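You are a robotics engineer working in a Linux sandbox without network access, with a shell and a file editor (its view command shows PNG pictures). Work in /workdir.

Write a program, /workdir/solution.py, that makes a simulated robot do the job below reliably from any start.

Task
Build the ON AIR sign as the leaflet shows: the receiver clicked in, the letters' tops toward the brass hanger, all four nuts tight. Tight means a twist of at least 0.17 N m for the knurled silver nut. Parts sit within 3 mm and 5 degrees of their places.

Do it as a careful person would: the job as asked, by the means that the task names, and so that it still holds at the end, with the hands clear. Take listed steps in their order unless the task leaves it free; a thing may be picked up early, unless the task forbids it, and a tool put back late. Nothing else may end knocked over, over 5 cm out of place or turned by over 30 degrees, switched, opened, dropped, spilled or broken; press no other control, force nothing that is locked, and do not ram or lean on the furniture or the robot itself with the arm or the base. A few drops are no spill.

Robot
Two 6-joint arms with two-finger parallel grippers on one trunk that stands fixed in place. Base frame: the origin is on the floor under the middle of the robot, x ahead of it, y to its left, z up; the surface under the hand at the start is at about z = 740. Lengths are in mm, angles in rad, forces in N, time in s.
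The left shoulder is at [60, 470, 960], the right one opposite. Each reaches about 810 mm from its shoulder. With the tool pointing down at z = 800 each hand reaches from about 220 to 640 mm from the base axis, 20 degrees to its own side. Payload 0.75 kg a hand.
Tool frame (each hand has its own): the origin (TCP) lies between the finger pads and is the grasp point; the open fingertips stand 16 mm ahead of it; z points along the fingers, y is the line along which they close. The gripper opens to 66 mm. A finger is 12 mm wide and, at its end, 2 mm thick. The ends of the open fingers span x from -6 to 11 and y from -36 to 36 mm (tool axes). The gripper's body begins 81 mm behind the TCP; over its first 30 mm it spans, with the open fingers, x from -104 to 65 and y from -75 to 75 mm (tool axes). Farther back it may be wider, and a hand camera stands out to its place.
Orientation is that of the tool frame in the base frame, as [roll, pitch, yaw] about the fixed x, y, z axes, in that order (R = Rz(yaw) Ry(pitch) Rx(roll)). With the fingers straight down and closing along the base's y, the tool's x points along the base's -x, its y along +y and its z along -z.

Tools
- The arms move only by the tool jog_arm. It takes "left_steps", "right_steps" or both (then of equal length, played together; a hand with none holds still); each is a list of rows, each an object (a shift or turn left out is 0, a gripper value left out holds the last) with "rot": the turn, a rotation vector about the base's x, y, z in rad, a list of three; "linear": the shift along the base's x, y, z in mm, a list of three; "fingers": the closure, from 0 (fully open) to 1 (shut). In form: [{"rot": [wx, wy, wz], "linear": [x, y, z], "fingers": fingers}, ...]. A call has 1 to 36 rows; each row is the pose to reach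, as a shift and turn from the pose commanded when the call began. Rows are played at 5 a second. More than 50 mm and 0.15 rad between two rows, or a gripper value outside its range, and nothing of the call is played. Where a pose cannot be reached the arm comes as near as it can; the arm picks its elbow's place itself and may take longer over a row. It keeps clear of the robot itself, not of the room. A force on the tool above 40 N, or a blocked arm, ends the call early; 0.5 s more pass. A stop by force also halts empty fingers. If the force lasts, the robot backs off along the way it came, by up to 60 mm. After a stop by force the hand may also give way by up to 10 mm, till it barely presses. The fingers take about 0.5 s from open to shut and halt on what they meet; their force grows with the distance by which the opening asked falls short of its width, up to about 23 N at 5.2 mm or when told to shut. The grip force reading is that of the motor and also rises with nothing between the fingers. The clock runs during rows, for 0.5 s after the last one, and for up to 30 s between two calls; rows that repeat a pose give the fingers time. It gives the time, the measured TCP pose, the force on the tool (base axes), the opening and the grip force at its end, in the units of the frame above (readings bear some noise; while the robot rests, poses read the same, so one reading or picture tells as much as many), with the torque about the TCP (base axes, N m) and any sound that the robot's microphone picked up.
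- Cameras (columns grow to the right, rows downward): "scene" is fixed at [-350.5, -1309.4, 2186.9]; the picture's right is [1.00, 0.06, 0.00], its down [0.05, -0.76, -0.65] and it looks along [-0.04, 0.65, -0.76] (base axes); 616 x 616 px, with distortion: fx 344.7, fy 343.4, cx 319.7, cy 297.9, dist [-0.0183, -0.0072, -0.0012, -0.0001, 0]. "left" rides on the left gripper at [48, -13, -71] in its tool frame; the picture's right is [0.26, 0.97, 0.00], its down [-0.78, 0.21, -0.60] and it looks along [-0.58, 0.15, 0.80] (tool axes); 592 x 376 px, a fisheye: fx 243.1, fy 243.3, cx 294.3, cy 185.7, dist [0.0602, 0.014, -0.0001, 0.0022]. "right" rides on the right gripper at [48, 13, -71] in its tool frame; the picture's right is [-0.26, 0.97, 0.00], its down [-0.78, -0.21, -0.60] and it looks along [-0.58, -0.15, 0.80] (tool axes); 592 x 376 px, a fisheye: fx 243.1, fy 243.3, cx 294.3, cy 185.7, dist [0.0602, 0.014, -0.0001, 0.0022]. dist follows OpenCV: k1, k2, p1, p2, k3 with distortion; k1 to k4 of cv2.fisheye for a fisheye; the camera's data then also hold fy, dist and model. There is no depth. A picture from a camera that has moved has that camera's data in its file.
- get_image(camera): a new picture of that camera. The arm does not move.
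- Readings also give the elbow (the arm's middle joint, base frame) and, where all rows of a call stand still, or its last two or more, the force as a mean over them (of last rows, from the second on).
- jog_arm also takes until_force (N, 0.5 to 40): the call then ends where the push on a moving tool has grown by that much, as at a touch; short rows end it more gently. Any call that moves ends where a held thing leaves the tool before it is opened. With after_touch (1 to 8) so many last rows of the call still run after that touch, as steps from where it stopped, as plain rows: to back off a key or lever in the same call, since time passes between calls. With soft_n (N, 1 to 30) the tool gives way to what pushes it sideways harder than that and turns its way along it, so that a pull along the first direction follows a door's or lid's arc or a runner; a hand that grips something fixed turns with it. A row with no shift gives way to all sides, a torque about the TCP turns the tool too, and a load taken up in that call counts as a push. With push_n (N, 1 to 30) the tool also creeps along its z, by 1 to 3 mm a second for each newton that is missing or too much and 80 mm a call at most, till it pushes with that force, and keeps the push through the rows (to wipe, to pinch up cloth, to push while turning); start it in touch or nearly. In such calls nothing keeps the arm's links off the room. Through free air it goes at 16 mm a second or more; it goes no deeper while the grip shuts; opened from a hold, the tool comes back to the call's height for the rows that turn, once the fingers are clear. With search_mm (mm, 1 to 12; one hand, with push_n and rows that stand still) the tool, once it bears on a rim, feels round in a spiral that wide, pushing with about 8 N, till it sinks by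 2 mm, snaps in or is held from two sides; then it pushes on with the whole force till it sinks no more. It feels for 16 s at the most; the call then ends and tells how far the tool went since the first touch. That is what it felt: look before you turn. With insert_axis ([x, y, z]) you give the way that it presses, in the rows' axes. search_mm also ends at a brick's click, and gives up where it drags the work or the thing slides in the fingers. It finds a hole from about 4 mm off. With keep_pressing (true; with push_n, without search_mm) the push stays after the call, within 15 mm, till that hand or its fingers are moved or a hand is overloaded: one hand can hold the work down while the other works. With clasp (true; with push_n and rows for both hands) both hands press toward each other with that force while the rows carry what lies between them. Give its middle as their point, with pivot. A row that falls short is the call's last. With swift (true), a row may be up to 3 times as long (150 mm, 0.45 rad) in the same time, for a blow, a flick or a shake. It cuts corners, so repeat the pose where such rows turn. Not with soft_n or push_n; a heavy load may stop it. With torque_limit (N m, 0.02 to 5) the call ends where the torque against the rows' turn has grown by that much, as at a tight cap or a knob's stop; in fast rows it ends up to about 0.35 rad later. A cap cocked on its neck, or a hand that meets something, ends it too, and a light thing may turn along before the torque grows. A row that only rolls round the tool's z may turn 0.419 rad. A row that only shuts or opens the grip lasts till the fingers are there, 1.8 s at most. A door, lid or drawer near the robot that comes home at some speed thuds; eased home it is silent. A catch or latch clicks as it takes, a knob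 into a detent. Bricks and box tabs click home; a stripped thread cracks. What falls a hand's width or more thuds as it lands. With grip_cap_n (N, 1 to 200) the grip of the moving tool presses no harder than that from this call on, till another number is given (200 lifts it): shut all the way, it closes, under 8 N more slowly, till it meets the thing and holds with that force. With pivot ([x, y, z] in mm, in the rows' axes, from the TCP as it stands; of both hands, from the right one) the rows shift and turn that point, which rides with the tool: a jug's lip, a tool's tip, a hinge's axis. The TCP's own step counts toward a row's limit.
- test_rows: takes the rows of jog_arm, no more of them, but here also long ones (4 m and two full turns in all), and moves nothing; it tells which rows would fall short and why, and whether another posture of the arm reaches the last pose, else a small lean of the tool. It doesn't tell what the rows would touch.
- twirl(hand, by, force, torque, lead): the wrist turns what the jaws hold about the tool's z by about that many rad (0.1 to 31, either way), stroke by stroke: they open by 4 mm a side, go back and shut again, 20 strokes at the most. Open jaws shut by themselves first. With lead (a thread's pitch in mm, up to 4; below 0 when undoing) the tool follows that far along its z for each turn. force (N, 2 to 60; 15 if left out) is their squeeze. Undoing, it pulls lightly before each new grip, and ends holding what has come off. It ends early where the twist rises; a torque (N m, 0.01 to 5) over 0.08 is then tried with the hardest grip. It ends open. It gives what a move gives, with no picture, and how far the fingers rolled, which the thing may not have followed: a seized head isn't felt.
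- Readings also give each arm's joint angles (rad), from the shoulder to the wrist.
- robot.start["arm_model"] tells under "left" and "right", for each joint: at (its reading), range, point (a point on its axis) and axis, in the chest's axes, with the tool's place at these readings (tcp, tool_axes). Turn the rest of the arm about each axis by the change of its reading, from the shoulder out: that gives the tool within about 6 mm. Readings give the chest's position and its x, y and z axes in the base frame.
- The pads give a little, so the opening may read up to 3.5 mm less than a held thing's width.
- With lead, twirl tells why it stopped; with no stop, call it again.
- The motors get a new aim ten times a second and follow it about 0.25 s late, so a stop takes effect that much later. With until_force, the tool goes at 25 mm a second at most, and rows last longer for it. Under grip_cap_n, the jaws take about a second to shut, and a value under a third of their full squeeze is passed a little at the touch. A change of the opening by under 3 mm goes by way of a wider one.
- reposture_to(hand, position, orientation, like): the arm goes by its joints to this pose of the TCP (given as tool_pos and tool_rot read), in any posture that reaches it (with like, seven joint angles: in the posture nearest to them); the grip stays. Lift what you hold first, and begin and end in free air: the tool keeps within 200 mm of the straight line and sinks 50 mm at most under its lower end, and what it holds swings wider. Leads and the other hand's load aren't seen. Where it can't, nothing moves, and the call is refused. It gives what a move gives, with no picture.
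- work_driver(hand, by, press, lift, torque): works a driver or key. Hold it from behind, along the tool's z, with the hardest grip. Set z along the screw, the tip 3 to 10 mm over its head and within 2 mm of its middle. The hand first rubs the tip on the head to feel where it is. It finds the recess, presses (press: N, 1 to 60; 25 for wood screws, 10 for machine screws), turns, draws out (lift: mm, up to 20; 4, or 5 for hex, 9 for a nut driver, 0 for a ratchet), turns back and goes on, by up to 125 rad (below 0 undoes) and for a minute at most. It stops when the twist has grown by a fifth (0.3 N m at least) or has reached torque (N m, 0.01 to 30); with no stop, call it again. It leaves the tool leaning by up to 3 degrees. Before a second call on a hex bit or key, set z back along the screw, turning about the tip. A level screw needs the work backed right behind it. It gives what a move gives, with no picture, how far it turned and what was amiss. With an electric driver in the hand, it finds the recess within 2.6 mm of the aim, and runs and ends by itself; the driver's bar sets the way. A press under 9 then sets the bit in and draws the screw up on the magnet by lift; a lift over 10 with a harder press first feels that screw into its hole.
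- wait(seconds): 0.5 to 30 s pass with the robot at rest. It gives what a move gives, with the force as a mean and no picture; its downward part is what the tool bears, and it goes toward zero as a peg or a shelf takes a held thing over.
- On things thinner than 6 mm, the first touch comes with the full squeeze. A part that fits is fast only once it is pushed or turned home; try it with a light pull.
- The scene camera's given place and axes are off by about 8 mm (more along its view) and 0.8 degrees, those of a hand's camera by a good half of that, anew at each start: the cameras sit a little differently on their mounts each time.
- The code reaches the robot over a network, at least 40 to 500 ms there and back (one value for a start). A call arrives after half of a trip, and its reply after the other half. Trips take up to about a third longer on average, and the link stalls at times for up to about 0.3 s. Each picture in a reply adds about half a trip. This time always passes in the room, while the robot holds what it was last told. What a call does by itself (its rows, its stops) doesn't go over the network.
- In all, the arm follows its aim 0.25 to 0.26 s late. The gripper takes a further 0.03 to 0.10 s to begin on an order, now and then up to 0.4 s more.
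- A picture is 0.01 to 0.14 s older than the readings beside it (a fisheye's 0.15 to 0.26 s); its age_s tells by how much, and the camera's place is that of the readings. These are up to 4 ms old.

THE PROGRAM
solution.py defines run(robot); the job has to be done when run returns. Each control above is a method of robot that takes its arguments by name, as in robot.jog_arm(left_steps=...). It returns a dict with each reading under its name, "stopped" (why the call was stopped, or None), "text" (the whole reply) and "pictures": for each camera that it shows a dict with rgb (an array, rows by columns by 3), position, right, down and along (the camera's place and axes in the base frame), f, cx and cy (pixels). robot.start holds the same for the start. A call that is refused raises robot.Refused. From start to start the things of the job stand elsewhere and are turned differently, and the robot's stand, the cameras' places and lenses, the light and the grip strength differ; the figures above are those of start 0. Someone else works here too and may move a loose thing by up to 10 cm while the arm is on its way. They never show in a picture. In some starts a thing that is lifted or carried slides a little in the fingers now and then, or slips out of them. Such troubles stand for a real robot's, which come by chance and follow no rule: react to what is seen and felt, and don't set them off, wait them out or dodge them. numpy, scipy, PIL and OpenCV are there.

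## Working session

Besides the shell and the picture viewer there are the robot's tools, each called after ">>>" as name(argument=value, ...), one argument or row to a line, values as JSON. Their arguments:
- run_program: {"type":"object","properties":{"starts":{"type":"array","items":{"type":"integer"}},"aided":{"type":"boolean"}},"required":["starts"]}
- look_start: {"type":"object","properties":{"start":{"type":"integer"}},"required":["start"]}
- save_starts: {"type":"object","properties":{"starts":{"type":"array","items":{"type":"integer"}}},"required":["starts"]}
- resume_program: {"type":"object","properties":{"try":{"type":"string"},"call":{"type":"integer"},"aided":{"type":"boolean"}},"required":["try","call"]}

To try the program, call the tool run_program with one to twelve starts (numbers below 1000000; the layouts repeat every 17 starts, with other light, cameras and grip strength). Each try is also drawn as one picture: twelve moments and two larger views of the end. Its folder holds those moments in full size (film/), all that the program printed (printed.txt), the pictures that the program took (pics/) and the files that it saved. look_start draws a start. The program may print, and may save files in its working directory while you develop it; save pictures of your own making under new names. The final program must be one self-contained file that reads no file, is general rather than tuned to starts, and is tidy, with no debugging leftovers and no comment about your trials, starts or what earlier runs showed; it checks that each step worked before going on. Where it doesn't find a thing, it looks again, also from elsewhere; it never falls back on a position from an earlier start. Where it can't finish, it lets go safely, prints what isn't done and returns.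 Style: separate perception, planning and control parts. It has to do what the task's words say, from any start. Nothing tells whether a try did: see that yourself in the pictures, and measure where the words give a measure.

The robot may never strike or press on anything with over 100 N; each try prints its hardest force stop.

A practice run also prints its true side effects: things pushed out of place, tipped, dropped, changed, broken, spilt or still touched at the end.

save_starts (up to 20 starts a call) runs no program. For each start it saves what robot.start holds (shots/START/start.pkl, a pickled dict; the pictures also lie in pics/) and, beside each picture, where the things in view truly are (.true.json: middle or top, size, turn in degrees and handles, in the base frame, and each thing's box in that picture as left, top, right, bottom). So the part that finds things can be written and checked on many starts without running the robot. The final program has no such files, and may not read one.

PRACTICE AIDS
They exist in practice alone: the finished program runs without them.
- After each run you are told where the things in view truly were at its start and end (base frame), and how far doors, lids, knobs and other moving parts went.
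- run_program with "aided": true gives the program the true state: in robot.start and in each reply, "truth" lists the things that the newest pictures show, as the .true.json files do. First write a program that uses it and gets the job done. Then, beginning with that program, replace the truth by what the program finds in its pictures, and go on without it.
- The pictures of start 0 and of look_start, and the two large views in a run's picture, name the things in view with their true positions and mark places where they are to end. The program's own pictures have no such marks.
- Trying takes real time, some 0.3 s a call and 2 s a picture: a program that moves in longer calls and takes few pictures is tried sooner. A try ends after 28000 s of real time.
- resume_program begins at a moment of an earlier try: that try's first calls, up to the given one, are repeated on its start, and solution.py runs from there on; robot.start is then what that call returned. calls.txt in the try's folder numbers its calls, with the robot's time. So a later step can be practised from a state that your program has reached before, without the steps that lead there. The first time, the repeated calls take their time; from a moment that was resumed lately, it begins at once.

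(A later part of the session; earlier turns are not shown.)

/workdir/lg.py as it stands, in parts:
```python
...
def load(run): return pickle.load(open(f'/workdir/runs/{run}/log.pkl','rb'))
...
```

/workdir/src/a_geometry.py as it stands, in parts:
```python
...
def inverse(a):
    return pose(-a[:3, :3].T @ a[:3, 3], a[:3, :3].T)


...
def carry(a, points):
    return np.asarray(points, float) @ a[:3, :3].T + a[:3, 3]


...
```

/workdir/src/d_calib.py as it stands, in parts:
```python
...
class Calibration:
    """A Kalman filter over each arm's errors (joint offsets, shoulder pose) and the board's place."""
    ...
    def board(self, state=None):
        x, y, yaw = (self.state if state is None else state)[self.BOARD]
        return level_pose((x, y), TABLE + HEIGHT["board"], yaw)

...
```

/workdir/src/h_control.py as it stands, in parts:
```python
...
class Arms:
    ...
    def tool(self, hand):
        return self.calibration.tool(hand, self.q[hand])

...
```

```bash
cd /workdir; for s in 102 103 105 106 107 108 109 110 112 113; do echo == $s; grep -E " (stroke|proof|FIT nut|came off|slid)|SETBACK" runs/011_start$s/trace.txt | awk '/FIT nut/{f=1} f' | head -22 | cut -c1-110; done
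```

```text
== 102
572 FIT nut 3 right 421.80
597 stroke 0 False 5.88 [ 272.59 -103.91  824.57] 0.17 23.30
599 stroke 1 False 5.87 [ 271.32 -104.8   823.41] 0.12 23.60
602 stroke 2 False 5.90 [ 270.15 -106.94  823.38] 0.07 23.80
604 stroke 3 False 5.88 [ 269.72 -105.42  823.73] 0.13 23.90
606 stroke 4 False 5.87 [ 270.04 -105.42  823.94] 0.06 23.50
608 stroke 5 True 4.28 [ 265.86 -104.63  824.25] -0.23 23.30
610 proof True 4.69 -0.11
630 FIT nut 2 left 460.20
632 SETBACK the knurled nut has slid in the fingers t 1107.00
657 FIT nut 2 left 460.88
680 stroke 0 False 5.88 [275.65  62.28 824.28] 0.13 23.90
682 stroke 1 False 5.88 [276.05  62.29 823.18] 0.14 23.80
685 stroke 2 True 5.03 [281.64  64.35 823.27] -0.09 19.90
687 proof False 5.87 0.07
690 stroke 3 False 5.87 [279.99  61.96 824.3 ] 0.14 0.00
690 SETBACK the nut came off its stud t 1231.40
730 FIT nut 0 right 510.66
753 stroke 0 False 5.88 [385.37 -75.39 824.67] 0.08 23.80
755 stroke 1 False 5.87 [385.07 -76.09 823.7 ] 0.15 23.40
757 stroke 2 False 5.88 [385.45 -75.99 822.49] 0.11 23.40
760 stroke 3 False 5.89 [385.36 -75.89 824.68] 0.08 23.70
== 103
643 FIT nut 1 right 438.61
661 stroke 0 False 5.88 [ 311.49 -112.36  825.47] 0.17 23.80
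663 stroke 1 False 5.87 [ 310.18 -112.95  824.53] 0.14 23.80
665 stroke 2 False 5.87 [ 310.4  -113.15  823.72] 0.15 23.80
667 stroke 3 False 5.88 [ 310.3  -113.05  823.52] 0.13 23.80
669 stroke 4 False 5.88 [ 309.89 -113.15  823.31] 0.10 23.80
672 stroke 5 True 5.27 [ 307.15 -110.34  823.56] -0.40 20.80
674 proof True 4.94 -0.12
691 FIT nut 0 left 469.78
705 stroke 0 False 5.87 [254.85  42.01 822.94] 0.11 23.80
708 stroke 1 False 5.88 [255.67  41.4  824.36] 0.07 23.80
710 stroke 2 False 5.88 [258.04  41.29 824.78] 0.06 23.40
712 stroke 3 False 5.88 [257.73  40.92 824.74] 0.15 23.40
714 stroke 4 False 5.87 [257.92  40.11 824.64] 0.10 23.40
716 stroke 5 False 5.87 [258.44  41.61 824.17] 0.18 23.40
718 stroke 6 True 1.43 [244.75  36.28 825.21] -0.07 0.00
718 SETBACK the nut came off its stud t 1528.60
742 FIT nut 0 left 467.91
762 SETBACK the left arm stopped: stopped in row 7 (left hand): the force on the tool passed its limit at 40 N
783 FIT nut 0 left 466.90
803 SETBACK the left arm stopped: stopped in row 7 (left hand): the force on the tool passed its limit at 40 N
824 FIT nut 0 left 466.87
== 105
535 FIT nut 0 left 435.87
559 stroke 0 False 5.89 [283.65  98.11 823.04] 0.13 23.70
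562 stroke 1 False 5.88 [285.64  96.31 823.21] 0.10 23.30
564 stroke 2 False 5.87 [285.25  95.81 823.01] 0.15 23.30
567 stroke 3 False 5.88 [286.25  95.71 822.8 ] 0.14 23.30
570 stroke 4 False 5.89 [286.24  96.82 823.61] 0.11 23.70
572 stroke 5 False 5.87 [285.95  95.62 823.8 ] 0.11 23.30
574 stroke 6 True 2.49 [283.83  98.21 824.04] -0.16 0.00
574 SETBACK the nut came off its stud t 973.80
594 FIT nut 0 left 446.91
635 SETBACK the left arm stopped: stopped in row 3 (left hand): the force on the tool passed its limit at 40 N
659 FIT nut 0 left 447.59
691 SETBACK the left arm stopped: stopped in row 4 (left hand): the force on the tool passed its limit at 40 N
712 FIT nut 0 left 447.81
735 SETBACK the knurled nut has slid in the fingers t 1205.20
756 FIT nut 0 left 447.36
779 SETBACK the knurled nut has slid in the fingers t 1268.50
801 FIT nut 0 left 447.82
831 SETBACK the left arm stopped: stopped in row 4 (left hand): the force on the tool passed its limit at 40 N
853 FIT nut 0 left 447.66
887 SETBACK the left arm stopped: stopped in row 3 (left hand): the force on the tool passed its limit at 40 N
908 FIT nut 0 left 448.10
== 106
1211 FIT nut 1 left 453.94
1236 stroke 0 False 5.89 [265.04  66.13 823.3 ] 0.08 23.10
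1238 stroke 1 False 5.87 [265.14  66.33 823.8 ] 0.07 23.10
1240 stroke 2 False 5.87 [265.34  66.32 823.7 ] 0.11 23.10
1242 stroke 3 False 5.87 [266.03  67.03 823.4 ] 0.09 23.30
1245 stroke 4 False 5.89 [265.83  66.93 823.1 ] 0.10 23.30
1247 stroke 5 True 5.49 [265.34  65.92 823.71] -0.37 19.40
1249 proof True 4.91 -0.07
1264 FIT nut 2 right 457.15
1286 stroke 0 False 5.89 [241.59 -55.16 822.58] 0.11 24.00
1289 stroke 1 False 5.88 [239.87 -54.76 823.69] 0.12 23.50
1291 stroke 2 False 5.88 [239.96 -54.26 824.4 ] 0.16 23.50
1293 stroke 3 False 5.88 [240.06 -53.46 824.72] 0.10 23.30
1295 stroke 4 False 5.88 [240.35 -52.47 824.63] 0.09 23.30
1297 stroke 5 True 4.11 [238.41 -51.58 824.54] -0.28 23.50
1299 proof True 4.69 -0.50
1318 FIT nut 3 right 528.82
1349 SETBACK the knurled nut has slid in the fingers t 2138.40
1368 FIT nut 3 right 532.37
1382 stroke 0 False 5.88 [408.93 -66.41 823.28] 0.10 23.10
1384 stroke 1 False 5.88 [408.93 -66.01 823.29] 0.10 23.10
1386 stroke 2 False 5.88 [407.82 -66.51 824.17] 0.06 23.30
== 107
563 FIT nut 2 left 430.15
587 stroke 0 False 5.88 [279.   101.53 822.95] 0.12 23.80
590 stroke 1 True 0.76 [271.95  95.96 822.96] -0.03 0.00
590 SETBACK the nut came off its stud t 1067.30
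627 FIT nut 2 left 439.93
638 SETBACK the left arm stopped: stopped in row 3 (left hand): the force on the tool passed its limit at 44 N
662 FIT nut 2 left 439.94
673 SETBACK the left arm stopped: stopped in row 3 (left hand): the force on the tool passed its limit at 47 N
695 FIT nut 2 left 440.01
708 SETBACK the left arm stopped: stopped in row 4 (left hand): the force on the tool passed its limit at 44 N
730 FIT nut 2 left 440.39
741 SETBACK the left arm stopped: stopped in row 4 (left hand): the force on the tool passed its limit at 46 N
763 FIT nut 2 left 440.53
777 SETBACK the left arm stopped: stopped in row 3 (left hand): the force on the tool passed its limit at 46 N
798 FIT nut 2 left 440.64
812 SETBACK the left arm stopped: stopped in row 4 (left hand): the force on the tool passed its limit at 40 N
836 FIT nut 2 left 442.63
850 SETBACK the left arm stopped: stopped in row 3 (left hand): the force on the tool passed its limit at 40 N
869 FIT nut 2 left 441.63
883 SETBACK the left arm stopped: stopped in row 4 (left hand): the force on the tool passed its limit at 42 N
905 FIT nut 3 right 458.06
926 stroke 0 False 5.88 [304.65 -82.2  824.46] 0.11 23.20
== 108
509 FIT nut 3 right 441.08
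533 stroke 0 False 5.88 [294.79 -97.51 823.76] 0.10 23.40
535 stroke 1 False 5.89 [293.49 -97.8  822.78] 0.09 23.40
538 stroke 2 False 5.88 [293.69 -98.01 824.06] 0.13 23.40
540 stroke 3 False 5.88 [292.1  -97.7  823.58] 0.05 23.40
542 stroke 4 False 5.87 [292.31 -97.3  823.77] 0.15 23.40
544 stroke 5 True 5.62 [293.   -97.3  824.17] -0.09 21.80
546 proof True 5.23 -0.06
566 FIT nut 2 left 464.31
591 stroke 0 True 1.30 [262.38  47.55 824.5 ] -0.09 0.00
591 SETBACK the nut came off its stud t 981.90
622 SETBACK the knurled nut was no longer in its place t 1048.40
639 FIT nut 0 right 519.47
670 stroke 0 False 5.88 [419.6  -98.42 824.4 ] 0.15 23.40
672 stroke 1 False 5.88 [419.7  -98.63 823.5 ] 0.06 23.40
674 stroke 2 False 5.88 [418.97 -99.41 822.84] 0.14 23.40
677 stroke 3 False 5.88 [419.7  -98.15 824.18] 0.13 23.40
679 stroke 4 False 5.87 [419.82 -97.74 824.48] 0.14 23.40
681 stroke 5 False 5.87 [419.51 -97.96 824.37] 0.12 23.40
683 stroke 6 True 2.50 [ 424.67 -105.69  825.65] -0.12 0.00
683 SETBACK the nut came off its stud t 1177.00
695 SETBACK the knurled nut was no longer in its place t 1198.70
== 109
549 FIT nut 3 left 427.43
590 SETBACK the knurled nut has slid in the fingers t 980.40
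612 FIT nut 3 left 423.97
634 stroke 0 False 5.88 [235.36  84.31 822.94] 0.12 23.20
637 stroke 1 False 5.88 [234.58  82.6  824.18] 0.13 23.60
639 stroke 2 False 5.88 [234.38  83.2  824.3 ] 0.06 23.60
641 stroke 3 False 5.87 [233.59  83.6  824.33] 0.10 23.60
643 stroke 4 False 5.88 [234.37  83.19 824.8 ] 0.13 23.60
645 stroke 5 True 5.33 [237.94  83.48 825.16] -0.09 0.00
645 SETBACK the nut came off its stud t 1102.40
667 FIT nut 0 right 472.80
680 stroke 0 False 5.88 [225.88 -27.73 824.55] 0.15 24.10
682 stroke 1 False 5.87 [225.58 -29.04 823.57] 0.14 24.00
684 stroke 2 False 5.88 [224.78 -28.94 822.98] 0.17 23.70
686 stroke 3 False 5.89 [225.08 -29.76 822.49] 0.12 23.70
689 stroke 4 False 5.88 [224.89 -28.65 823.46] 0.14 23.70
691 stroke 5 False 5.87 [224.99 -28.84 823.76] 0.05 23.60
693 stroke 6 True 4.38 [214.76 -24.39 824.4 ] -0.09 0.00
693 SETBACK the nut came off its stud t 1242.30
715 FIT nut 0 right 474.92
749 SETBACK the right arm stopped: stopped in row 4 (right hand): the force on the tool passed its limit at 40
774 FIT nut 0 right 484.24
== 110
652 FIT nut 0 right 433.46
677 stroke 0 False 5.88 [256.86 -84.29 824.28] 0.10 23.80
679 stroke 1 False 5.88 [255.52 -85.47 823.37] 0.14 23.30
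681 stroke 2 False 5.87 [255.04 -84.97 822.39] 0.12 23.50
684 stroke 3 False 5.89 [255.65 -84.39 825.18] 0.08 24.00
686 stroke 4 False 5.88 [256.55 -84.89 825.17] 0.13 24.20
688 stroke 5 True 3.90 [248.31 -84.43 824.88] -0.12 20.90
690 proof True 4.27 -0.11
704 FIT nut 3 left 477.69
728 stroke 0 False 5.88 [256.83  37.   823.47] 0.12 23.50
731 stroke 1 False 5.89 [261.    35.24 824.19] 0.10 23.30
733 stroke 2 False 5.88 [260.17  34.64 824.1 ] 0.05 23.50
735 stroke 3 False 5.88 [258.79  34.88 824.15] 0.13 23.80
737 stroke 4 False 5.88 [260.29  34.76 823.97] 0.04 23.50
739 stroke 5 True 5.26 [264.78  37.04 823.89] -0.15 20.50
741 proof True 5.29 -0.06
757 FIT nut 1 right 529.64
774 stroke 0 False 5.88 [419.44 -80.01 825.73] 0.08 23.50
776 stroke 1 False 5.87 [417.91 -81.99 823.63] 0.07 23.30
778 stroke 2 False 5.88 [418.03 -80.4  824.13] 0.04 23.50
780 stroke 3 False 5.88 [417.62 -81.09 823.73] 0.09 23.50
782 stroke 4 False 5.88 [418.12 -80.6  823.23] 0.08 23.50
== 112
614 FIT nut 2 left 427.98
639 stroke 0 False 5.88 [255.14  93.64 824.17] 0.13 23.20
641 stroke 1 False 5.88 [256.22  92.32 823.63] 0.08 23.20
644 stroke 2 False 5.88 [257.39  90.79 829.09] 0.07 22.70
647 stroke 3 False 5.90 [257.55  92.2  828.65] 0.14 23.40
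650 stroke 4 False 5.88 [259.09  92.89 828.54] 0.10 23.50
653 stroke 5 True 3.82 [261.52  96.67 829.06] -0.11 0.00
653 SETBACK the nut came off its stud t 1216.70
675 FIT nut 2 left 437.20
686 SETBACK the left arm stopped: stopped in row 4 (left hand): the force on the tool passed its limit at 40 N
705 FIT nut 2 left 437.74
718 SETBACK the left arm stopped: stopped in row 3 (left hand): the force on the tool passed its limit at 46 N
740 FIT nut 2 left 437.86
754 SETBACK the left arm stopped: stopped in row 4 (left hand): the force on the tool passed its limit at 40 N
776 FIT nut 2 left 437.94
790 SETBACK the left arm stopped: stopped in row 4 (left hand): the force on the tool passed its limit at 40 N
813 FIT nut 3 right 438.25
847 stroke 0 False 5.88 [271.56 -85.67 822.9 ] 0.14 23.20
850 stroke 1 False 5.89 [271.07 -85.26 823.09] 0.07 23.20
853 stroke 2 False 5.89 [269.68 -85.44 822.89] 0.12 23.20
855 stroke 3 False 5.87 [270.73 -84.38 823.03] 0.12 23.40
857 stroke 4 False 5.89 [270.18 -86.06 823.4 ] 0.07 23.40
== 113
544 FIT nut 3 right 417.14
599 stroke 0 False 5.89 [ 261.23 -104.51  823.94] 0.15 23.00
601 stroke 1 False 5.88 [ 260.54 -104.61  823.25] 0.17 23.00
603 stroke 2 False 5.87 [ 261.24 -104.51  823.55] 0.12 23.40
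605 stroke 3 False 5.87 [ 260.85 -103.92  823.36] 0.13 23.40
607 stroke 4 False 5.87 [ 261.24 -103.72  823.65] 0.12 23.40
609 stroke 5 True 5.39 [ 260.13 -103.82  823.55] -0.53 23.80
611 proof True 5.01 -0.22
626 FIT nut 2 left 454.40
648 stroke 0 False 5.87 [265.38  63.95 823.13] 0.14 23.40
651 stroke 1 False 5.88 [265.88  64.21 825.48] 0.12 23.40
653 stroke 2 False 5.87 [266.88  64.97 825.33] 0.11 23.40
655 stroke 3 False 5.87 [266.75  65.69 825.43] 0.14 23.80
657 stroke 4 False 5.87 [267.01  65.4  825.22] 0.14 23.80
659 stroke 5 False 5.85 [266.27  61.71 827.51] 0.11 0.00
659 SETBACK the nut came off its stud t 1099.90
684 FIT nut 0 right 558.83
707 stroke 0 False 5.88 [423.24 -46.2  824.08] 0.11 23.40
709 stroke 1 False 5.88 [423.37 -46.2  823.91] 0.15 23.00
711 stroke 2 False 5.88 [423.56 -45.3  825.31] 0.11 23.40
713 stroke 3 False 5.88 [423.04 -45.5  825.39] 0.10 23.80
715 stroke 4 False 5.87 [422.84 -46.   825.29] 0.10 24.10
```

```bash
cd /workdir; ls runs/011_start112; cat dv.py | head -70; cat src/b_kit.py
```

```text
calls.txt
film
film.png
log.pkl
pics
printed.txt
snaps.pkl
solution.py
trace.txt
import pickle,json,glob,sys,time
for f in sorted(glob.glob('/workdir/src/[a-z]_*.py')): exec(compile(open(f).read(),f,'exec'))
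np.set_printoptions(precision=2,suppress=True,linewidth=220)
def trace(*a): pass
def grid(ims,out='tmp/a.png',cols=2,scale=1,rot=False):
    ims=[cv2.resize(np.ascontiguousarray(np.clip(i[::-1,::-1] if rot else i,0,255).astype(np.uint8)),None,fx=scale,fy=scale,interpolation=cv2.INTER_CUBIC) for i in ims]
    ims=[np.dstack([i]*3) if i.ndim==2 else i for i in ims]
    h=max(i.shape[0] for i in ims); w=max(i.shape[1] for i in ims)
    M=np.zeros(((len(ims)+cols-1)//cols*h,cols*w,3),np.uint8)
    for k,i in enumerate(ims):
        M[k//cols*h:k//cols*h+i.shape[0],k%cols*w:k%cols*w+i.shape[1]]=i
        cv2.putText(M,str(k),(k%cols*w+3,k//cols*h+14),0,0.5,(255,255,0),1)
    cv2.imwrite(out,M[:,:,::-1])
def mkview(h,r,p): return View(h,np.array(r[h+'_joint angles'])[[0,1,3,4,5,6]],r[h+'_finger_gap'],Lens(p),cv2.GaussianBlur(p['rgb'].astype(np.float32),(0,0),.7))
def nominal(st,h):
    p=st['pictures'][h]; return inverse(pose(st[h+'_tool_pos'],Rotation.from_euler('xyz',st[h+'_tool_rot']).as_matrix()))@pose(p['position'],np.c_[p['right'],p['down'],p['along']])
def loadviews(run):
    st,log=pickle.load(open(f'runs/{run}/log.pkl','rb')); last=st; V=[]
    for i,(n,k,r) in enumerate(log):
        if 'left_tool_pos' in r: last=r
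        if n=='get_image' and k['camera']!='scene': v=mkview(k['camera'],last,r['pictures'][k['camera']]); v.i=i; v.truth=r.get('truth'); V.append(v)
    return st,V
KIND={'studded back board':'board','gold frame':'frame','lettered clear plate':'plate','long silver spacer':'long','short black spacer':'short','white receiver':'receiver','knurled silver nut':'nut'}
def truth(s):
    s%=17; T=[]
    for h in ('scene','left','right'):
        for t in json.load(open(f'shots/{s}/pics/000_{h}.true.json'))['things']:
            if t['name'] in KIND and not any(u['name']==t['name'] and np.hypot(*np.subtract(u['centre'],t['centre'])[:2])<3 for u in T): T.append(t)
    T=[(KIND[t['name']],np.array(t['centre'],float),np.radians(t['yaw'])) for t in T]
    T+={2:[('long',np.array([560.,-166,752]),0)],12:[('short',np.array([429.,348,747]),0)],13:[('short',np.array([548.,-88,747]),0)]}.get(s,[])
    return [(k,c-(rot_z(y)@[0,12,0] if k=='board' else 0),y) for k,c,y in T]
def overlay(v,cam,items,scale=2,gamma=.8):
    im=cv2.resize((255*(v.image/255.)**gamma).astype(np.uint8),None,fx=scale,fy=scale,interpolation=cv2.INTER_CUBIC)
    for outline,T in items:
        seen=inverse(cam)@T; E=outline(inverse(seen)[:3,3]); f=find_edges(v,seen,E,2)
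        if f is None: continue
        uv=v.lens.project(carry(seen,f[0])); r=((f[1]-uv)*f[2]).sum(1)
        for u,w,e in zip(uv,f[3],r): cv2.circle(im,tuple(int(round(a)) for a in (u+.5)*scale-.5),1,(0,220,0) if w>0 and abs(e)<.8 else (255,0,255),-1)
    return im
_VC={}
def snap(run,call):
    """calibration, scene, load at the last snapshot at or before call; and a function giving prepared views by call number"""
    S=pickle.load(open(f'runs/{run}/snaps.pkl','rb')); d=S[max(k for k in S if k<=call)]
    t=lambda x: x and Thing(*x)
    C=Calibration(); vars(C).update(d['cal']); sc=Scene(); vars(sc).update(d['scene'])
    sc.parts=[t(p) for p in d['parts']]; sc.panels={k:t(p) for k,p in d['panels'].items()}
    if run not in _VC: _VC.clear(); _VC[run]={v.i+1:v for v in loadviews(run)[1]}
    def view(i):
        v=_VC[run][i]
        if v.blind is None: v.blind=v.lens.blind(C.mount[v.hand],v.gap); v.wood=table_colour(v,C.camera(v))
        return v
    return C,sc,{k:t(p) for k,p in d['load'].items()},view
def true_board(v):
    for t in v.truth or []:
        if 'board' in t['name']: y=np.radians(t['yaw']); return level_pose(np.array(t['centre'])-rot_z(y)@[0,12,0],754,y)
# =====================================================================================
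# The kit. A thing's own frame has its origin in the middle of its top face; the board's
# +y points to the hanger, the plate's +y to the tops of the letters.
# =====================================================================================

TABLE, TABLE_EDGE = 740.0, 200.0
PANEL = (100.0, 75.0)
HANGER = (14.0, 12.0), (0.0, 87.0)
WINDOW = (72.0, 47.0)
SHEET = 5.0
STUDS = np.array([[84.0, 59.0], [-84.0, 59.0], [-84.0, -59.0], [84.0, -59.0]])
STUD_RADIUS, STUD_HEIGHT = 3.0, 55.0
SOCKET_AT, SOCKET_OUTER, SOCKET_INNER, SOCKET_HEIGHT = (0.0, -18.0), (25.6, 15.6), (22.8, 12.8), 6.0
RECEIVER = (22.0, 12.0)
HEIGHT = {"board": 14.0, "receiver": 17.0, "long": 25.0, "short": 14.0, "nut": 14.0, "frame": SHEET, "plate": SHEET}
RADIUS = {"long": 9.5, "short": 9.3, "nut": 12.5, "receiver": 25.0}
FACE_RADIUS = {"long": 9.55, "short": 9.3, "nut": 11.6}
BORE = {"long": 3.4, "short": 3.4, "frame": 3.5}
ROUND, PANELS = ("long", "short", "nut"), ("frame", "plate")
NAMES = {"board": "back board", "receiver": "receiver", "long": "long silver spacer", "frame": "gold frame",
         "short": "short black spacer", "plate": "lettered plate", "nut": "knurled nut"}
# The height of each part's top face over the board's, once it is in its place.
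SEAT = {"receiver": 17.0, "long": 25.0, "frame": 30.0, "short": 44.0, "plate": 49.0, "nut": 63.0}
# How far each part goes down from meeting the studs' tips, or the socket's rim, to its place.
ENTRY = {kind: (SOCKET_HEIGHT if kind == "receiver" else STUD_HEIGHT) - SEAT[kind] + HEIGHT[kind] for kind in SEAT}

# The wooden H that the frame or the plate comes on: its bars' half sizes and middles.
REST_BARS = [((7, 80), (55, 0)), ((7, 80), (-55, 0)), ((55, 7), (0, 0))]
REST_HEIGHT = 14.0

LETTER_RADIUS, LETTER_AXIS, LETTER_FOOT = 2.85, 10.0, 1.7
LETTER_STROKES = [(-42.9, 22.9, -42.9, 42.0), (-10.9, 22.9, -10.9, 42.0), (-35.3, 50.0, -17.3, 50.0),
                  (11.0, 4.9, 11.0, 53.0), (43.1, 4.9, 43.1, 53.0), (18.6, 48.9, 35.6, 8.8),
                  (-59.6, -51.8, -44.2, -7.4), (-22.1, -52.4, -37.3, -8.1), (-48.3, -38.8, -31.3, -38.8),
                  (0.0, -52.1, 0.0, -5.1), (24.0, -52.1, 24.0, -5.1), (28.8, -7.9, 41.8, -7.9),
                  (28.8, -30.0, 41.8, -29.6), (40.3, -36.6, 53.1, -51.9)]
LETTER_BOWS = [(-26.9, 24.7, 16.6, 200, 340), (42.0, -18.9, 10.7, -80, 80)]

# The fingers in tool axes, as (x, distance outward from half the opening, z).
FINGERTIP = 16.35
FINGER_HULLS = [
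    [(-1.1, 0, 16.3), (9, 0, 16.3), (-0.5, 2, 16.3), (9, 2, 16.3), (-26.5, 7.3, -54), (20, 5.8, -40),
     (20, 27, -40), (-20, 27, -50), (20, 7.6, -58), (-24, 7.8, -59)],
    [(19, 5.8, -38), (19, 27, -38), (25, 6.5, -45), (25, 28, -45), (28.5, 7, -53), (28.5, 29, -53),
     (26, 8, -61), (26, 30, -61), (10, 7, -55), (10, 28, -55)],
    [(-26, 7.3, -55), (23, 7.5, -58), (23, 31, -58), (-26, 30, -55), (-20, 8, -70), (23, 8, -72),
     (23, 32, -72), (-20, 30, -70)]]
GRIPPER_BOXES = [((-104, -75, -111), (65, 75, -81)), ((28, -36, -85), (66, 36, -62))]
OPEN = 66.0


def mouths(kind):
    """The points on a part's underside at which it meets the studs or the socket."""
    places = STUDS if kind in PANELS else np.zeros((1, 2))
    return np.c_[places, np.full(len(places), -HEIGHT[kind])]


def letter_spine(pitch):
    """Points along the middle of the letters, and the direction of the stroke at each."""
    points, along = [], []
    for stroke in LETTER_STROKES:
        a, b = np.array(stroke[:2]), np.array(stroke[2:])
        count = int(norm(b - a) / pitch)
        points.append(a + (np.arange(count)[:, None] + 0.5) / count * (b - a))
        along.append(np.tile((b - a) / norm(b - a), (count, 1)))
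    for x, y, radius, first, last in LETTER_BOWS:
        angle = np.radians(np.linspace(first, last, int(35 / pitch)))
        points.append(np.c_[x + radius * np.cos(angle), y + radius * np.sin(angle)])
        along.append(np.c_[-np.sin(angle), np.cos(angle)])
    return np.vstack(points), np.vstack(along)
```

```bash
cd /workdir; cat src/a_geometry.py; cat src/d_calib.py
```

```text
"""Builds the ON AIR sign.

Parts of this file: geometry and the kit's measures, perception, planning, control, the job.
Lengths are in mm, angles in rad. A pose is a 4 x 4 matrix; a step is six numbers, a shift and
a rotation vector in the pose's own axes.
"""
import functools
import itertools
from dataclasses import dataclass, field, replace

import cv2
import numpy as np
from scipy.spatial import cKDTree
from scipy.spatial.transform import Rotation

# =====================================================================================
# Geometry
# =====================================================================================

HANDS = ("left", "right")
UP = np.array([0.0, 0.0, 1.0])
norm = np.linalg.norm


def rot(vector):
    return cv2.Rodrigues(np.array(vector, float))[0]


def rotvec(matrix):
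    return Rotation.from_matrix(matrix).as_rotvec()


def rot_x(angle):
    return rot([angle, 0, 0])


def rot_y(angle):
    return rot([0, angle, 0])


def rot_z(angle):
    return rot([0, 0, angle])


def pose(position=(0, 0, 0), axes=None):
    result = np.eye(4)
    result[:3, 3] = position
    if axes is not None:
        result[:3, :3] = axes
    return result


def level_pose(xy, z, yaw=0.0):
    return pose([xy[0], xy[1], z], rot_z(yaw))


def inverse(a):
    return pose(-a[:3, :3].T @ a[:3, 3], a[:3, :3].T)


def stepped(a, step):
    return a @ pose(step[:3], rot(step[3:]))


def step_between(a, b):
    change = inverse(a) @ b
    return np.r_[change[:3, 3], rotvec(change[:3, :3])]


def raised(a, height):
    return pose([0, 0, height]) @ a


def blend(a, b, share):
    return stepped(a, share * step_between(a, b))


def carry(a, points):
    return np.asarray(points, float) @ a[:3, :3].T + a[:3, 3]


def adjoint(a):
    """Turns a step in the axes of `a` into the same motion in the axes that `a` is given in."""
    axes = a[:3, :3]
    return np.block([[axes, np.cross(a[:3, 3], axes.T).T], [np.zeros((3, 3)), axes]])


def yaw_of(a):
    return float(np.arctan2(a[1, 0], a[0, 0]))


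def lean_of(a):
    return float(np.arccos(np.clip(abs(a[2, 2]), 0, 1)))


def wrapped(angle, period=2 * np.pi):
    return (angle + period / 2) % period - period / 2


def spread(shift, height, lean, yaw):
    """Covariance of a step, from its standard deviations."""
    return np.diag(np.square([shift, shift, height, lean, lean, yaw]))


class Kinematics:
    """One arm as its motors see it: joint angles to the tool's pose and back."""

    UPPER_ARM, FOREARM, HAND = np.array([60.0, 0.0, 300.0]), 300.0, 199.7
    TOOL_AXES = np.array([[0.0, 0, 1], [0, 1, 0], [-1, 0, 0]])
    LOW = np.array([-3.0, -1.75, 0.45, -3.0, -1.75, -2.95])
    HIGH = np.array([3.0, 1.18, 3.0, 3.0, 2.12, 2.95])

    def __init__(self, hand):
        self.sign = -1 if hand == "left" else 1
        self.shoulder = np.array([60.0, -470.0 * self.sign, 960.0])

    def forward(self, q):
        axes = rot_z(self.sign * q[0]) @ rot_y(q[1])
        elbow = self.shoulder + axes @ self.UPPER_ARM
        axes = axes @ rot_y(q[2] - np.pi / 2)
        wrist = elbow + self.FOREARM * axes[:, 0]
        axes = axes @ rot_x(self.sign * q[3]) @ rot_y(q[4]) @ rot_x(self.sign * q[5])
        return pose(wrist + self.HAND * axes[:, 0], axes @ self.TOOL_AXES)

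    def backward(self, tool):
        """Joint angles with the elbow up, or None where the wrist is out of reach."""
        wrist = tool[:3, 3] - self.HAND * tool[:3, 2] - self.shoulder
        far, upper, fore = norm(wrist), norm(self.UPPER_ARM), self.FOREARM
        if not 50 < far < upper + fore:
            return None
        heading = np.arctan2(wrist[1], wrist[0])
        kink = np.arctan2(self.UPPER_ARM[0], self.UPPER_ARM[2])
        rise = np.arcsin(wrist[2] / far) + np.arccos((upper**2 + far**2 - fore**2) / (2 * upper * far))
        shoulder = np.pi / 2 - kink - rise
        elbow = np.pi + kink - np.arccos((upper**2 + fore**2 - far**2) / (2 * upper * fore))
        rest = (rot_z(heading) @ rot_y(shoulder + elbow - np.pi / 2)).T @ tool[:3, :3] @ self.TOOL_AXES.T
        return np.array([self.sign * heading, shoulder, elbow,
                         self.sign * np.arctan2(rest[1, 0], -rest[2, 0]),
                         np.arccos(np.clip(rest[0, 0], -1, 1)),
                         self.sign * np.arctan2(rest[0, 1], rest[0, 2])])

    def slopes(self, q, point):
        """How a point on the tool shifts, and the tool turns about the vertical, with each joint."""
        here = self.forward(q)
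        moved = [self.forward(q + 1e-5 * unit) for unit in np.eye(6)]
        return np.array([np.r_[carry(there, point) - carry(here, point), rotvec(there[:3, :3] @ here[:3, :3].T)[2]]
                         for there in moved]).T / 1e-5

    def roll_room(self, q):
        """How far the wrist can still turn clockwise, and anticlockwise, as seen from behind the tool."""
        return self.HIGH[5] - self.sign * q[5], self.sign * q[5] - self.LOW[5]

    def allows(self, q):
        return q is not None and bool(np.all(q > self.LOW) and np.all(q < self.HIGH)) \
            and q[4] > 0.3 and abs(q[3]) < 1.5


def tool_pose(position, yaw=0.0, lean=0.0):
    """Fingers down with the camera looking along `yaw`, then leaning that way by `lean`."""
    return pose(position, rot_z(yaw) @ rot_y(-lean) @ np.diag([-1.0, 1.0, -1.0]))


# =====================================================================================
# Perception: where the hands and the board truly are
# =====================================================================================

class Calibration:
    """A Kalman filter over each arm's errors (joint offsets, shoulder pose) and the board's place."""

    ARM = {"left": slice(0, 12), "right": slice(12, 24)}
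    BOARD = slice(24, 27)
    ARM_DOUBT = np.array([0.015, 0.02, 0.02, 0.04, 0.04, 0.04, 2, 2, 4, 0.004, 0.004, 0.002])
    PICTURE_NOISE = spread(0.7, 0.7, 0.004, 0.004)

    def __init__(self):
        self.kinematics = {hand: Kinematics(hand) for hand in HANDS}
        self.mount = {}
        self.state = np.zeros(27)
        self.covariance = np.diag(np.r_[self.ARM_DOUBT, self.ARM_DOUBT, 1, 1, 1] ** 2)

    def _stand(self, hand, state):
        shoulder = pose(self.kinematics[hand].shoulder)
        return stepped(shoulder, state[self.ARM[hand]][6:]) @ inverse(shoulder)

    def tool(self, hand, q, state=None):
        state = self.state if state is None else state
        return self._stand(hand, state) @ self.kinematics[hand].forward(q + state[self.ARM[hand]][:6])

    def joints(self, hand, tool):
        """The joint readings at which the tool truly has this pose, or None."""
        q = self.kinematics[hand].backward(inverse(self._stand(hand, self.state)) @ tool)
        return None if q is None else q - self.state[self.ARM[hand]][:6]

    def camera(self, view, state=None):
        return self.tool(view.hand, view.q, state) @ self.mount[view.hand]

    def board(self, state=None):
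        x, y, yaw = (self.state if state is None else state)[self.BOARD]
        return level_pose((x, y), TABLE + HEIGHT["board"], yaw)

    def loosen_board(self, shift, yaw):
        self.covariance[self.BOARD, self.BOARD] += np.diag(np.square([shift, shift, yaw]))

    def set_board(self, board, shift, yaw):
        self.state[self.BOARD] = board[0, 3], board[1, 3], yaw_of(board)
        self.covariance[self.BOARD, :] = self.covariance[:, self.BOARD] = 0
        self.loosen_board(shift, yaw)

    def _linearised(self, view, state):
        """The board in the view's camera, how that changes with the state, and the arm's own scatter."""
        def seen(at):
            return inverse(self.camera(view, at)) @ self.board(at)
        here, slope = seen(state), np.zeros((6, 27))
        for i in itertools.chain(range(27)[self.ARM[view.hand]], range(27)[self.BOARD]):
            slope[:, i] = step_between(here, seen(state + 1e-5 * np.eye(27)[i])) / 1e-5
        lever = adjoint(inverse(self.board(state)) @ self.tool(view.hand, view.q, state))
        return here, slope, lever @ self.PICTURE_NOISE @ lever.T

    def board_doubt(self, view):
        _, slope, noise = self._linearised(view, self.state)
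        return slope @ self.covariance @ slope.T + noise

    def learn(self, view, fit):
        """Takes in a fit of the board that was made with the present state."""
        seen = inverse(self.camera(view)) @ fit.pose
        fit_noise = np.linalg.inv(fit.firmness / 6 + np.linalg.inv(spread(30, 30, 0.3, 0.3)))
        state = self.state
        for _ in range(2):
            here, slope, noise = self._linearised(view, state)
            miss = step_between(here, seen) + slope @ (state - self.state)
            total = np.linalg.inv(slope @ self.covariance @ slope.T + noise + fit_noise)
            gain = self.covariance @ slope.T @ total
            state = self.state + gain @ miss
        self.state, self.covariance = state, self.covariance - gain @ slope @ self.covariance
        self.covariance = (self.covariance + self.covariance.T) / 2
```

```bash
cd /workdir; cat > t25.py <<'E'
import sys
from dv import *
run=sys.argv[1]; a,b=int(sys.argv[2]),int(sys.argv[3])
st,log=pickle.load(open(f'runs/{run}/log.pkl','rb'))
S=pickle.load(open(f'runs/{run}/snaps.pkl','rb')); d=S[min(k for k in S if k>=b)] if max(S)>=b else S[max(S)]
C=Calibration(); vars(C).update(d['cal'])
hand=sys.argv[4]
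for i in range(a,b+1):
    n,k,r=log[i-1]
    if n!='jog_arm': print(i,n); continue
    if hand+'_steps' not in k: continue
    q=np.array(r[hand+'_joint angles'])[[0,1,3,4,5,6]]; T=C.tool(hand,q); B=C.board()
    tip=carry(inverse(B)@T,[0,0,12]); az=np.degrees(np.arctan2(*(inverse(B)@T)[[1,0],1]))
    tr=r.get('truth') or []
    nuts=[t for t in tr if 'nut' in t['name'] and t['centre'][2]>790]; bd=[t for t in tr if 'board' in t['name']]
    rows=k[hand+'_steps']
    print(i,len(rows),'f%.2f'%rows[-1].get('fingers',-1),'tip',tip.round(1),'az%4.0f'%az,'lean',np.degrees(T[:2,2]).round(1),'q5 %.2f'%q[5],'gap',r[hand+'_finger_gap'],r[hand+'_finger_force'],'F',r[hand+'_wrist_force'],'Mz',r[hand+'_moment'][2],[(t['centre'],t['yaw']) for t in nuts][-1:],[(t['centre'][:2],t['yaw']) for t in bd],(r['stopped'] or '')[:70])
E
python3 t25.py 011_start112 633 653 left
```

```text
633 5 f-1.00 tip [-84.6 -59.2  61.5] az  61 lean [ 0.8 -0.4] q5 -0.90 gap 23.4 33.1 F [-1.1, -0.4, -4.9] Mz 0.1 [([253.0, 93.0, 816.0], 20.0)] [([332.0, 16.0], -85.0)] 
634 8 f-1.00 tip [-85.  -59.   60.6] az  60 lean [ 0.8 -0.3] q5 -0.90 gap 23.4 32.7 F [-1.6, 3.0, 1.3] Mz -0.06 [([253.0, 93.0, 815.0], 20.0)] [([332.0, 16.0], -85.0)] 
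635 get_image
636 11 f1.00 tip [-82.5 -58.7  60.3] az -56 lean [ 0.9 -0.8] q5 -2.94 gap 23.4 33.0 F [1.4, -2.8, 1.0] Mz 0.07 [([253.0, 93.0, 815.0], -96.0)] [([332.0, 16.0], -85.0)] 
637 get_image
638 17 f0.53 tip [-84.7 -59.3  59.8] az -80 lean [ 0.7 -0.2] q5 2.92 gap 31.4 0.1 F [-2.2, 5.1, 1.6] Mz -0.12 [([253.0, 93.0, 815.0], -96.0)] [([332.0, 16.0], -85.0)] 
639 17 f1.00 tip [-88.9 -59.6  57.5] az -55 lean [0.2 0.5] q5 -2.93 gap 23.2 33.0 F [-0.7, 1.0, 5.1] Mz 0.13 [([254.0, 96.0, 814.0], -67.0)] [([331.0, 18.0], -86.0)] 
640 17 f0.53 tip [-86.1 -59.   57.5] az -80 lean [ 0.7 -0.2] q5 2.93 gap 31.4 0.1 F [-0.1, 0.0, 0.8] Mz -0.07 [([254.0, 96.0, 814.0], -67.0)] [([331.0, 18.0], -86.0)] 
641 17 f1.00 tip [-86.3 -58.5  57.1] az -55 lean [ 0.5 -0.1] q5 -2.93 gap 23.2 33.2 F [-1.7, 3.4, 0.5] Mz 0.08 [([253.0, 97.0, 813.0], -38.0)] [([330.0, 19.0], -85.0)] 
642 17 f0.53 tip [-85.4 -60.6  57.1] az -80 lean [ 0.7 -0. ] q5 2.93 gap 31.2 0.1 F [-1.0, 0.3, 1.1] Mz -0.09 [([253.0, 97.0, 813.0], -38.0)] [([330.0, 19.0], -86.0)] 
643 8 f-1.00 tip [-83.6 -59.2  63.5] az -79 lean [ 1. -1.] q5 2.94 gap 31.2 0.0 F [2.8, -5.5, -1.3] Mz 0.06 [([253.0, 97.0, 813.0], -38.0)] [([330.0, 19.0], -86.0)] 
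644 17 f1.00 tip [-84.4 -57.3  63.3] az -55 lean [ 1.1 -1. ] q5 -2.93 gap 22.7 32.8 F [-0.4, -0.3, -0.1] Mz 0.07 [([252.0, 98.0, 812.0], -13.0)] [([329.0, 20.0], -85.0)] 
645 17 f0.53 tip [-86.4 -57.2  62.7] az -80 lean [ 0.9 -0.6] q5 2.92 gap 30.7 0.0 F [-1.0, 2.4, -0.9] Mz -0.09 [([252.0, 98.0, 812.0], 95.0)] [([330.0, 20.0], -85.0)] 
646 8 f-1.00 tip [-85.5 -57.2  63.2] az -79 lean [ 0.9 -0.8] q5 2.94 gap 30.7 0.0 F [-1.0, 2.5, -1.1] Mz 0.01 [([252.0, 98.0, 812.0], 95.0)] [([330.0, 20.0], -85.0)] 
647 17 f1.00 tip [-86.  -57.   62.7] az -56 lean [ 0.9 -0.8] q5 -2.95 gap 23.4 32.9 F [0.6, 0.1, 1.1] Mz 0.14 [([253.0, 98.0, 811.0], 118.0)] [([330.0, 19.0], -86.0)] 
648 17 f0.53 tip [-86.1 -57.1  63.2] az -80 lean [ 0.9 -0.6] q5 2.92 gap 31.4 0.2 F [0.8, -0.8, -0.7] Mz -0.18 [([253.0, 98.0, 811.0], 132.0)] [([330.0, 20.0], -86.0)] 
649 8 f-1.00 tip [-86.1 -57.1  63.2] az -79 lean [ 0.9 -0.6] q5 2.94 gap 31.4 0.0 F [-1.5, 2.9, 0.0] Mz -0.14 [([253.0, 98.0, 811.0], 132.0)] [([330.0, 20.0], -86.0)] 
650 17 f1.00 tip [-86.9 -55.1  62.7] az -55 lean [ 1.  -0.7] q5 -2.93 gap 23.5 32.7 F [-1.0, 2.3, 0.9] Mz 0.1 [([255.0, 99.0, 810.0], 154.0)] [([331.0, 19.0], -86.0)] 
651 17 f0.53 tip [-86.7 -57.7  62.7] az -80 lean [ 0.8 -0.6] q5 2.93 gap 31.5 0.0 F [-2.0, 4.3, -1.0] Mz -0.07 [([255.0, 99.0, 810.0], -164.0)] [([331.0, 19.0], -86.0)] 
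652 8 f-1.00 tip [-85.9 -57.   63.6] az -79 lean [ 0.8 -0.4] q5 2.93 gap 31.5 0.1 F [-3.6, 5.0, 0.5] Mz -0.01 [([255.0, 99.0, 810.0], -164.0)] [([331.0, 19.0], -86.0)] 
653 17 f1.00 tip [-90.3 -52.4  63.6] az  63 lean [ 0.9 -0.2] q5 -0.87 gap 0.0 23.0 F [-0.2, -0.3, 0.2] Mz -0.11 [([256.0, 85.0, 810.0], 26.0)] [([335.0, 8.0], -84.0)] stopped in row 13 (left hand): the held thing left the tool; the comma
```

```bash
cd /workdir; python3 t25.py 011_start107 581 590 left | cut -c1-250; echo; python3 t25.py 011_start108 586 591 left| cut -c1-250; echo;  python3 t25.py 011_start102 677 690 left| cut -c1-250; echo; python3 t25.py 011_start113 645 659 left| cut -c1-250
```

```text
581 8 f-1.00 tip [-85.3 -59.   59.6] az  75 lean [-0.6  1.1] q5 -0.89 gap 23.8 32.1 F [-4.0, 5.3, 3.6] Mz 0.04 [([286.0, 97.0, 815.0], 41.0)] [([342.0, 2.0], -100.0)] 
582 get_image
583 11 f1.00 tip [-82.9 -58.2  58.9] az -43 lean [-0.3  0.6] q5 -2.94 gap 23.2 31.9 F [-0.3, -2.5, 2.3] Mz 0.12 [([286.0, 97.0, 815.0], -73.0)] [([342.0, 2.0], -100.0)] 
584 get_image
585 17 f0.53 tip [-86.1 -59.2  56.9] az -66 lean [-0.6  1.2] q5 2.93 gap 31.4 0.1 F [-1.9, 3.7, 1.7] Mz -0.08 [([286.0, 97.0, 815.0], -73.0)] [([342.0, 2.0], -100.0)] 
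586 8 f-1.00 tip [-85.5 -58.3  56.9] az -65 lean [-0.3  1. ] q5 2.94 gap 31.4 0.1 F [1.2, -1.8, -1.0] Mz -0.11 [([286.0, 97.0, 815.0], -73.0)] [([342.0, 2.0], -100.0)] 
587 17 f1.00 tip [-86.4 -58.8  56.9] az -42 lean [-0.4  1.3] q5 -2.93 gap 23.8 32.6 F [-1.7, 3.8, -0.4] Mz 0.12 [([287.0, 99.0, 814.0], -47.0)] [([342.0, 4.0], -100.0)] 
588 17 f0.53 tip [-79.1 -64.   56.8] az -68 lean [-0.2  0.7] q5 2.92 gap 30.7 0.1 F [-0.5, -3.3, -3.8] Mz -0.51 [([283.0, 102.0, 814.0], -4.0)] [([390.0, 74.0], -55.0)] 
589 8 f-1.00 tip [-79.9 -63.6  56.9] az -68 lean [-0.3  0.8] q5 2.92 gap 30.5 0.1 F [-0.4, -4.6, -2.8] Mz -0.55 [([283.0, 103.0, 814.0], -5.0)] [([390.0, 75.0], -55.0)] 
590 17 f1.00 tip [-79.6 -64.5  57.4] az-109 lean [-0.6  0.8] q5 2.19 gap 0.0 21.8 F [-0.4, 0.4, -0.6] Mz -0.03 [([285.0, 113.0, 814.0], 4.0)] [([390.0, 80.0], -58.0)] stopped in row 6 (left hand): the held thing left the tool; the comman

586 8 f-1.00 tip [-82.5 -58.2  60.4] az  62 lean [-0.1  0.1] q5 -0.87 gap 23.4 27.2 F [-2.5, 5.7, 4.9] Mz 0.06 [([300.0, -111.0, 809.0], -45.0)] [([361.0, -19.0], -84.0)] 
587 get_image
588 11 f1.00 tip [-85.  -58.4  59.9] az -57 lean [-0.3  0.7] q5 -2.94 gap 23.4 26.2 F [-1.1, 1.2, 9.1] Mz 0.15 [([300.0, -111.0, 809.0], -45.0)] [([361.0, -19.0], -84.0)] 
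589 get_image
590 17 f0.53 tip [-76.1 -65.3  58.5] az -84 lean [ 0.3 -0.5] q5 2.90 gap 31.2 0.1 F [-1.0, 0.4, 1.5] Mz -0.84 [([362.0, -86.0, 809.0], -21.0)] [([381.0, 22.0], -60.0)] 
591 17 f1.00 tip [-75.7 -73.9  57.9] az-155 lean [-0.8 -0.4] q5 1.65 gap 0.0 20.2 F [1.8, -1.5, 0.3] Mz -0.09 [([363.0, -82.0, 809.0], -21.0)] [([382.0, 27.0], -60.0)] stopped in row 7 (left hand): the held thing left the tool; the comman

677 10 f1.00 tip [-80.7 -58.9  61. ] az -49 lean [0.  0.2] q5 -2.95 gap 23.8 28.4 F [0.9, -0.6, 6.3] Mz 0.09 [([272.0, -106.0, 809.0], -115.0)] [([344.0, -23.0], -91.0)] 
678 get_image
679 17 f0.53 tip [-81.9 -59.4  59. ] az -72 lean [-0.   0.4] q5 2.93 gap 30.7 0.0 F [-2.3, 3.8, 0.4] Mz -0.12 [([272.0, -106.0, 809.0], -115.0)] [([344.0, -23.0], -91.0)] 
680 17 f1.00 tip [-82.6 -58.9  58.1] az -48 lean [-0.1  0.5] q5 -2.93 gap 23.9 29.1 F [-1.2, 3.6, -0.3] Mz 0.13 [([271.0, -105.0, 809.0], -116.0)] [([344.0, -23.0], -91.0)] 
681 17 f0.53 tip [-83.3 -59.1  57.7] az -72 lean [-0.2  0.7] q5 2.93 gap 30.9 0.1 F [-2.6, 4.3, 0.8] Mz -0.14 [([271.0, -105.0, 809.0], -116.0)] [([344.0, -23.0], -91.0)] 
682 17 f1.00 tip [-83.1 -58.9  56.7] az -48 lean [-0.2  0.7] q5 -2.93 gap 23.8 29.2 F [-1.5, 3.3, 0.2] Mz 0.14 [([271.0, -105.0, 809.0], -116.0)] [([344.0, -23.0], -91.0)] 
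683 17 f0.53 tip [-76.2 -65.8  56.6] az -74 lean [0.1 0.1] q5 2.91 gap 30.6 0.0 F [0.7, -3.8, -0.9] Mz -0.8 [([368.0, -70.0, 809.0], -79.0)] [([377.0, 40.0], -54.0)] 
684 8 f-1.00 tip [-76.6 -66.4  56.6] az -74 lean [-0.   0.2] q5 2.92 gap 30.7 0.0 F [-2.9, 0.8, -4.3] Mz -0.51 [([369.0, -69.0, 809.0], -79.0)] [([377.0, 40.0], -54.0)] 
685 17 f1.00 tip [-85.1 -52.5  57.3] az   1 lean [0.3 0.5] q5 -2.08 gap 19.9 28.8 F [0.2, 1.1, 0.1] Mz -0.09 [([318.0, -96.0, 809.0], -98.0)] [([362.0, 5.0], -74.0)] stopped in row 17 (left hand): the torque grew by the amount asked; th
686 3 f0.53 tip [-83.4 -57.5  56.8] az  20 lean [-0.3  0.5] q5 -1.75 gap 30.1 0.0 F [-0.3, -1.8, 2.8] Mz -0.13 [([318.0, -96.0, 809.0], -98.0)] [([362.0, 4.0], -74.0)] 
687 18 f1.00 tip [-83.8 -55.6  56.5] az -47 lean [0.  0.4] q5 -2.92 gap 22.6 29.3 F [-1.8, -0.6, 1.0] Mz 0.07 [([318.0, -94.0, 809.0], -99.0)] [([365.0, 6.0], -75.0)] 
688 17 f0.53 tip [-78.7 -62.6  56.7] az -74 lean [-0.2  0.1] q5 2.90 gap 30.4 0.1 F [-3.1, 1.5, -1.5] Mz -0.52 [([360.0, -71.0, 809.0], -84.0)] [([379.0, 37.0], -60.0)] 
689 8 f-1.00 tip [-79.1 -61.4  57.2] az -73 lean [-0.1  0.1] q5 2.91 gap 30.2 0.1 F [-0.3, -4.9, -4.5] Mz -0.52 [([361.0, -71.0, 809.0], -84.0)] [([379.0, 38.0], -59.0)] 
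690 17 f1.00 tip [-82.8 -55.2  58.2] az -47 lean [-0.   0.1] q5 -2.92 gap 0.0 20.8 F [0.6, -2.0, -0.5] Mz 0.14 [([352.0, -64.0, 809.0], -85.0)] [([375.0, 43.0], -62.0)] 

645 10 f1.00 tip [-82.1 -58.3  60.2] az -50 lean [ 0.1 -0.2] q5 -2.94 gap 23.8 32.9 F [-0.1, -0.4, 4.5] Mz 0.12 [([258.0, -109.0, 809.0], 140.0)] [([330.0, -26.0], -91.0)] 
646 get_image
647 17 f0.53 tip [-83.4 -59.4  57.4] az -73 lean [-0.1  0.1] q5 2.93 gap 31.0 0.2 F [-0.7, 1.6, 1.0] Mz -0.03 [([258.0, -109.0, 809.0], 140.0)] [([330.0, -26.0], -91.0)] 
648 17 f1.00 tip [-83.5 -59.8  56.5] az -49 lean [-0.2  0.1] q5 -2.93 gap 23.4 33.3 F [2.4, -3.2, 3.4] Mz 0.14 [([258.0, -109.0, 809.0], 140.0)] [([330.0, -26.0], -91.0)] 
649 17 f0.53 tip [-83.5 -59.4  56.5] az -74 lean [-0.1  0.1] q5 2.92 gap 31.3 0.0 F [1.6, -2.4, 1.5] Mz -0.04 [([258.0, -109.0, 809.0], 140.0)] [([330.0, -26.0], -91.0)] 
650 8 f-1.00 tip [-83.9 -58.7  60.1] az -73 lean [-0.  -0.1] q5 2.93 gap 31.3 0.0 F [-1.1, 0.4, -0.6] Mz -0.12 [([258.0, -109.0, 809.0], 140.0)] [([330.0, -26.0], -91.0)] 
651 17 f1.00 tip [-83.9 -58.2  59.8] az -49 lean [ 0.1 -0.1] q5 -2.93 gap 23.4 32.9 F [-0.9, 1.1, -0.9] Mz 0.12 [([257.0, -108.0, 809.0], 139.0)] [([331.0, -26.0], -91.0)] 
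652 17 f0.53 tip [-83.5 -58.   59.8] az -74 lean [ 0.2 -0.2] q5 2.92 gap 31.3 0.1 F [1.6, -3.9, -1.6] Mz -0.12 [([257.0, -108.0, 809.0], 139.0)] [([331.0, -26.0], -91.0)] 
653 17 f1.00 tip [-84.3 -57.5  59.8] az -49 lean [ 0.2 -0.1] q5 -2.92 gap 23.4 33.2 F [-1.1, 1.7, 0.1] Mz 0.11 [([257.0, -106.0, 809.0], 139.0)] [([331.0, -25.0], -92.0)] 
654 17 f0.53 tip [-85.2 -58.5  59.8] az -74 lean [-0.   0.2] q5 2.92 gap 31.7 0.1 F [-2.6, 4.8, -0.6] Mz -0.11 [([257.0, -106.0, 809.0], 139.0)] [([331.0, -25.0], -92.0)] 
655 17 f1.00 tip [-85.1 -58.   59.3] az -48 lean [0.1 0.1] q5 -2.92 gap 23.8 33.2 F [-2.1, 2.8, -1.1] Mz 0.14 [([257.0, -106.0, 809.0], 139.0)] [([331.0, -24.0], -92.0)] 
656 17 f0.53 tip [-83.2 -59.5  59.8] az -74 lean [ 0.2 -0.1] q5 2.92 gap 31.0 0.1 F [0.4, -1.9, -0.7] Mz -0.07 [([257.0, -106.0, 809.0], 139.0)] [([331.0, -24.0], -92.0)] 
657 17 f1.00 tip [-85.  -58.4  58.4] az -48 lean [0.  0.1] q5 -2.92 gap 23.8 32.9 F [-0.9, 2.7, -0.4] Mz 0.14 [([256.0, -105.0, 809.0], 139.0)] [([330.0, -23.0], -92.0)] 
658 17 f0.53 tip [-77.4 -67.6  60. ] az -76 lean [ 0.  -0.5] q5 2.89 gap 30.2 0.0 F [-1.2, -2.7, -4.6] Mz -0.83 [([312.0, -91.0, 809.0], 159.0)] [([352.0, 11.0], -71.0)] 
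659 17 f1.00 tip [-81.4 -57.9  61.1] az -47 lean [ 0.3 -0.5] q5 -2.90 gap 0.0 24.6 F [1.9, -5.0, -1.0] Mz 0.11 [([308.0, -83.0, 809.0], 158.0)] [([351.0, 18.0], -73.0)] 
```

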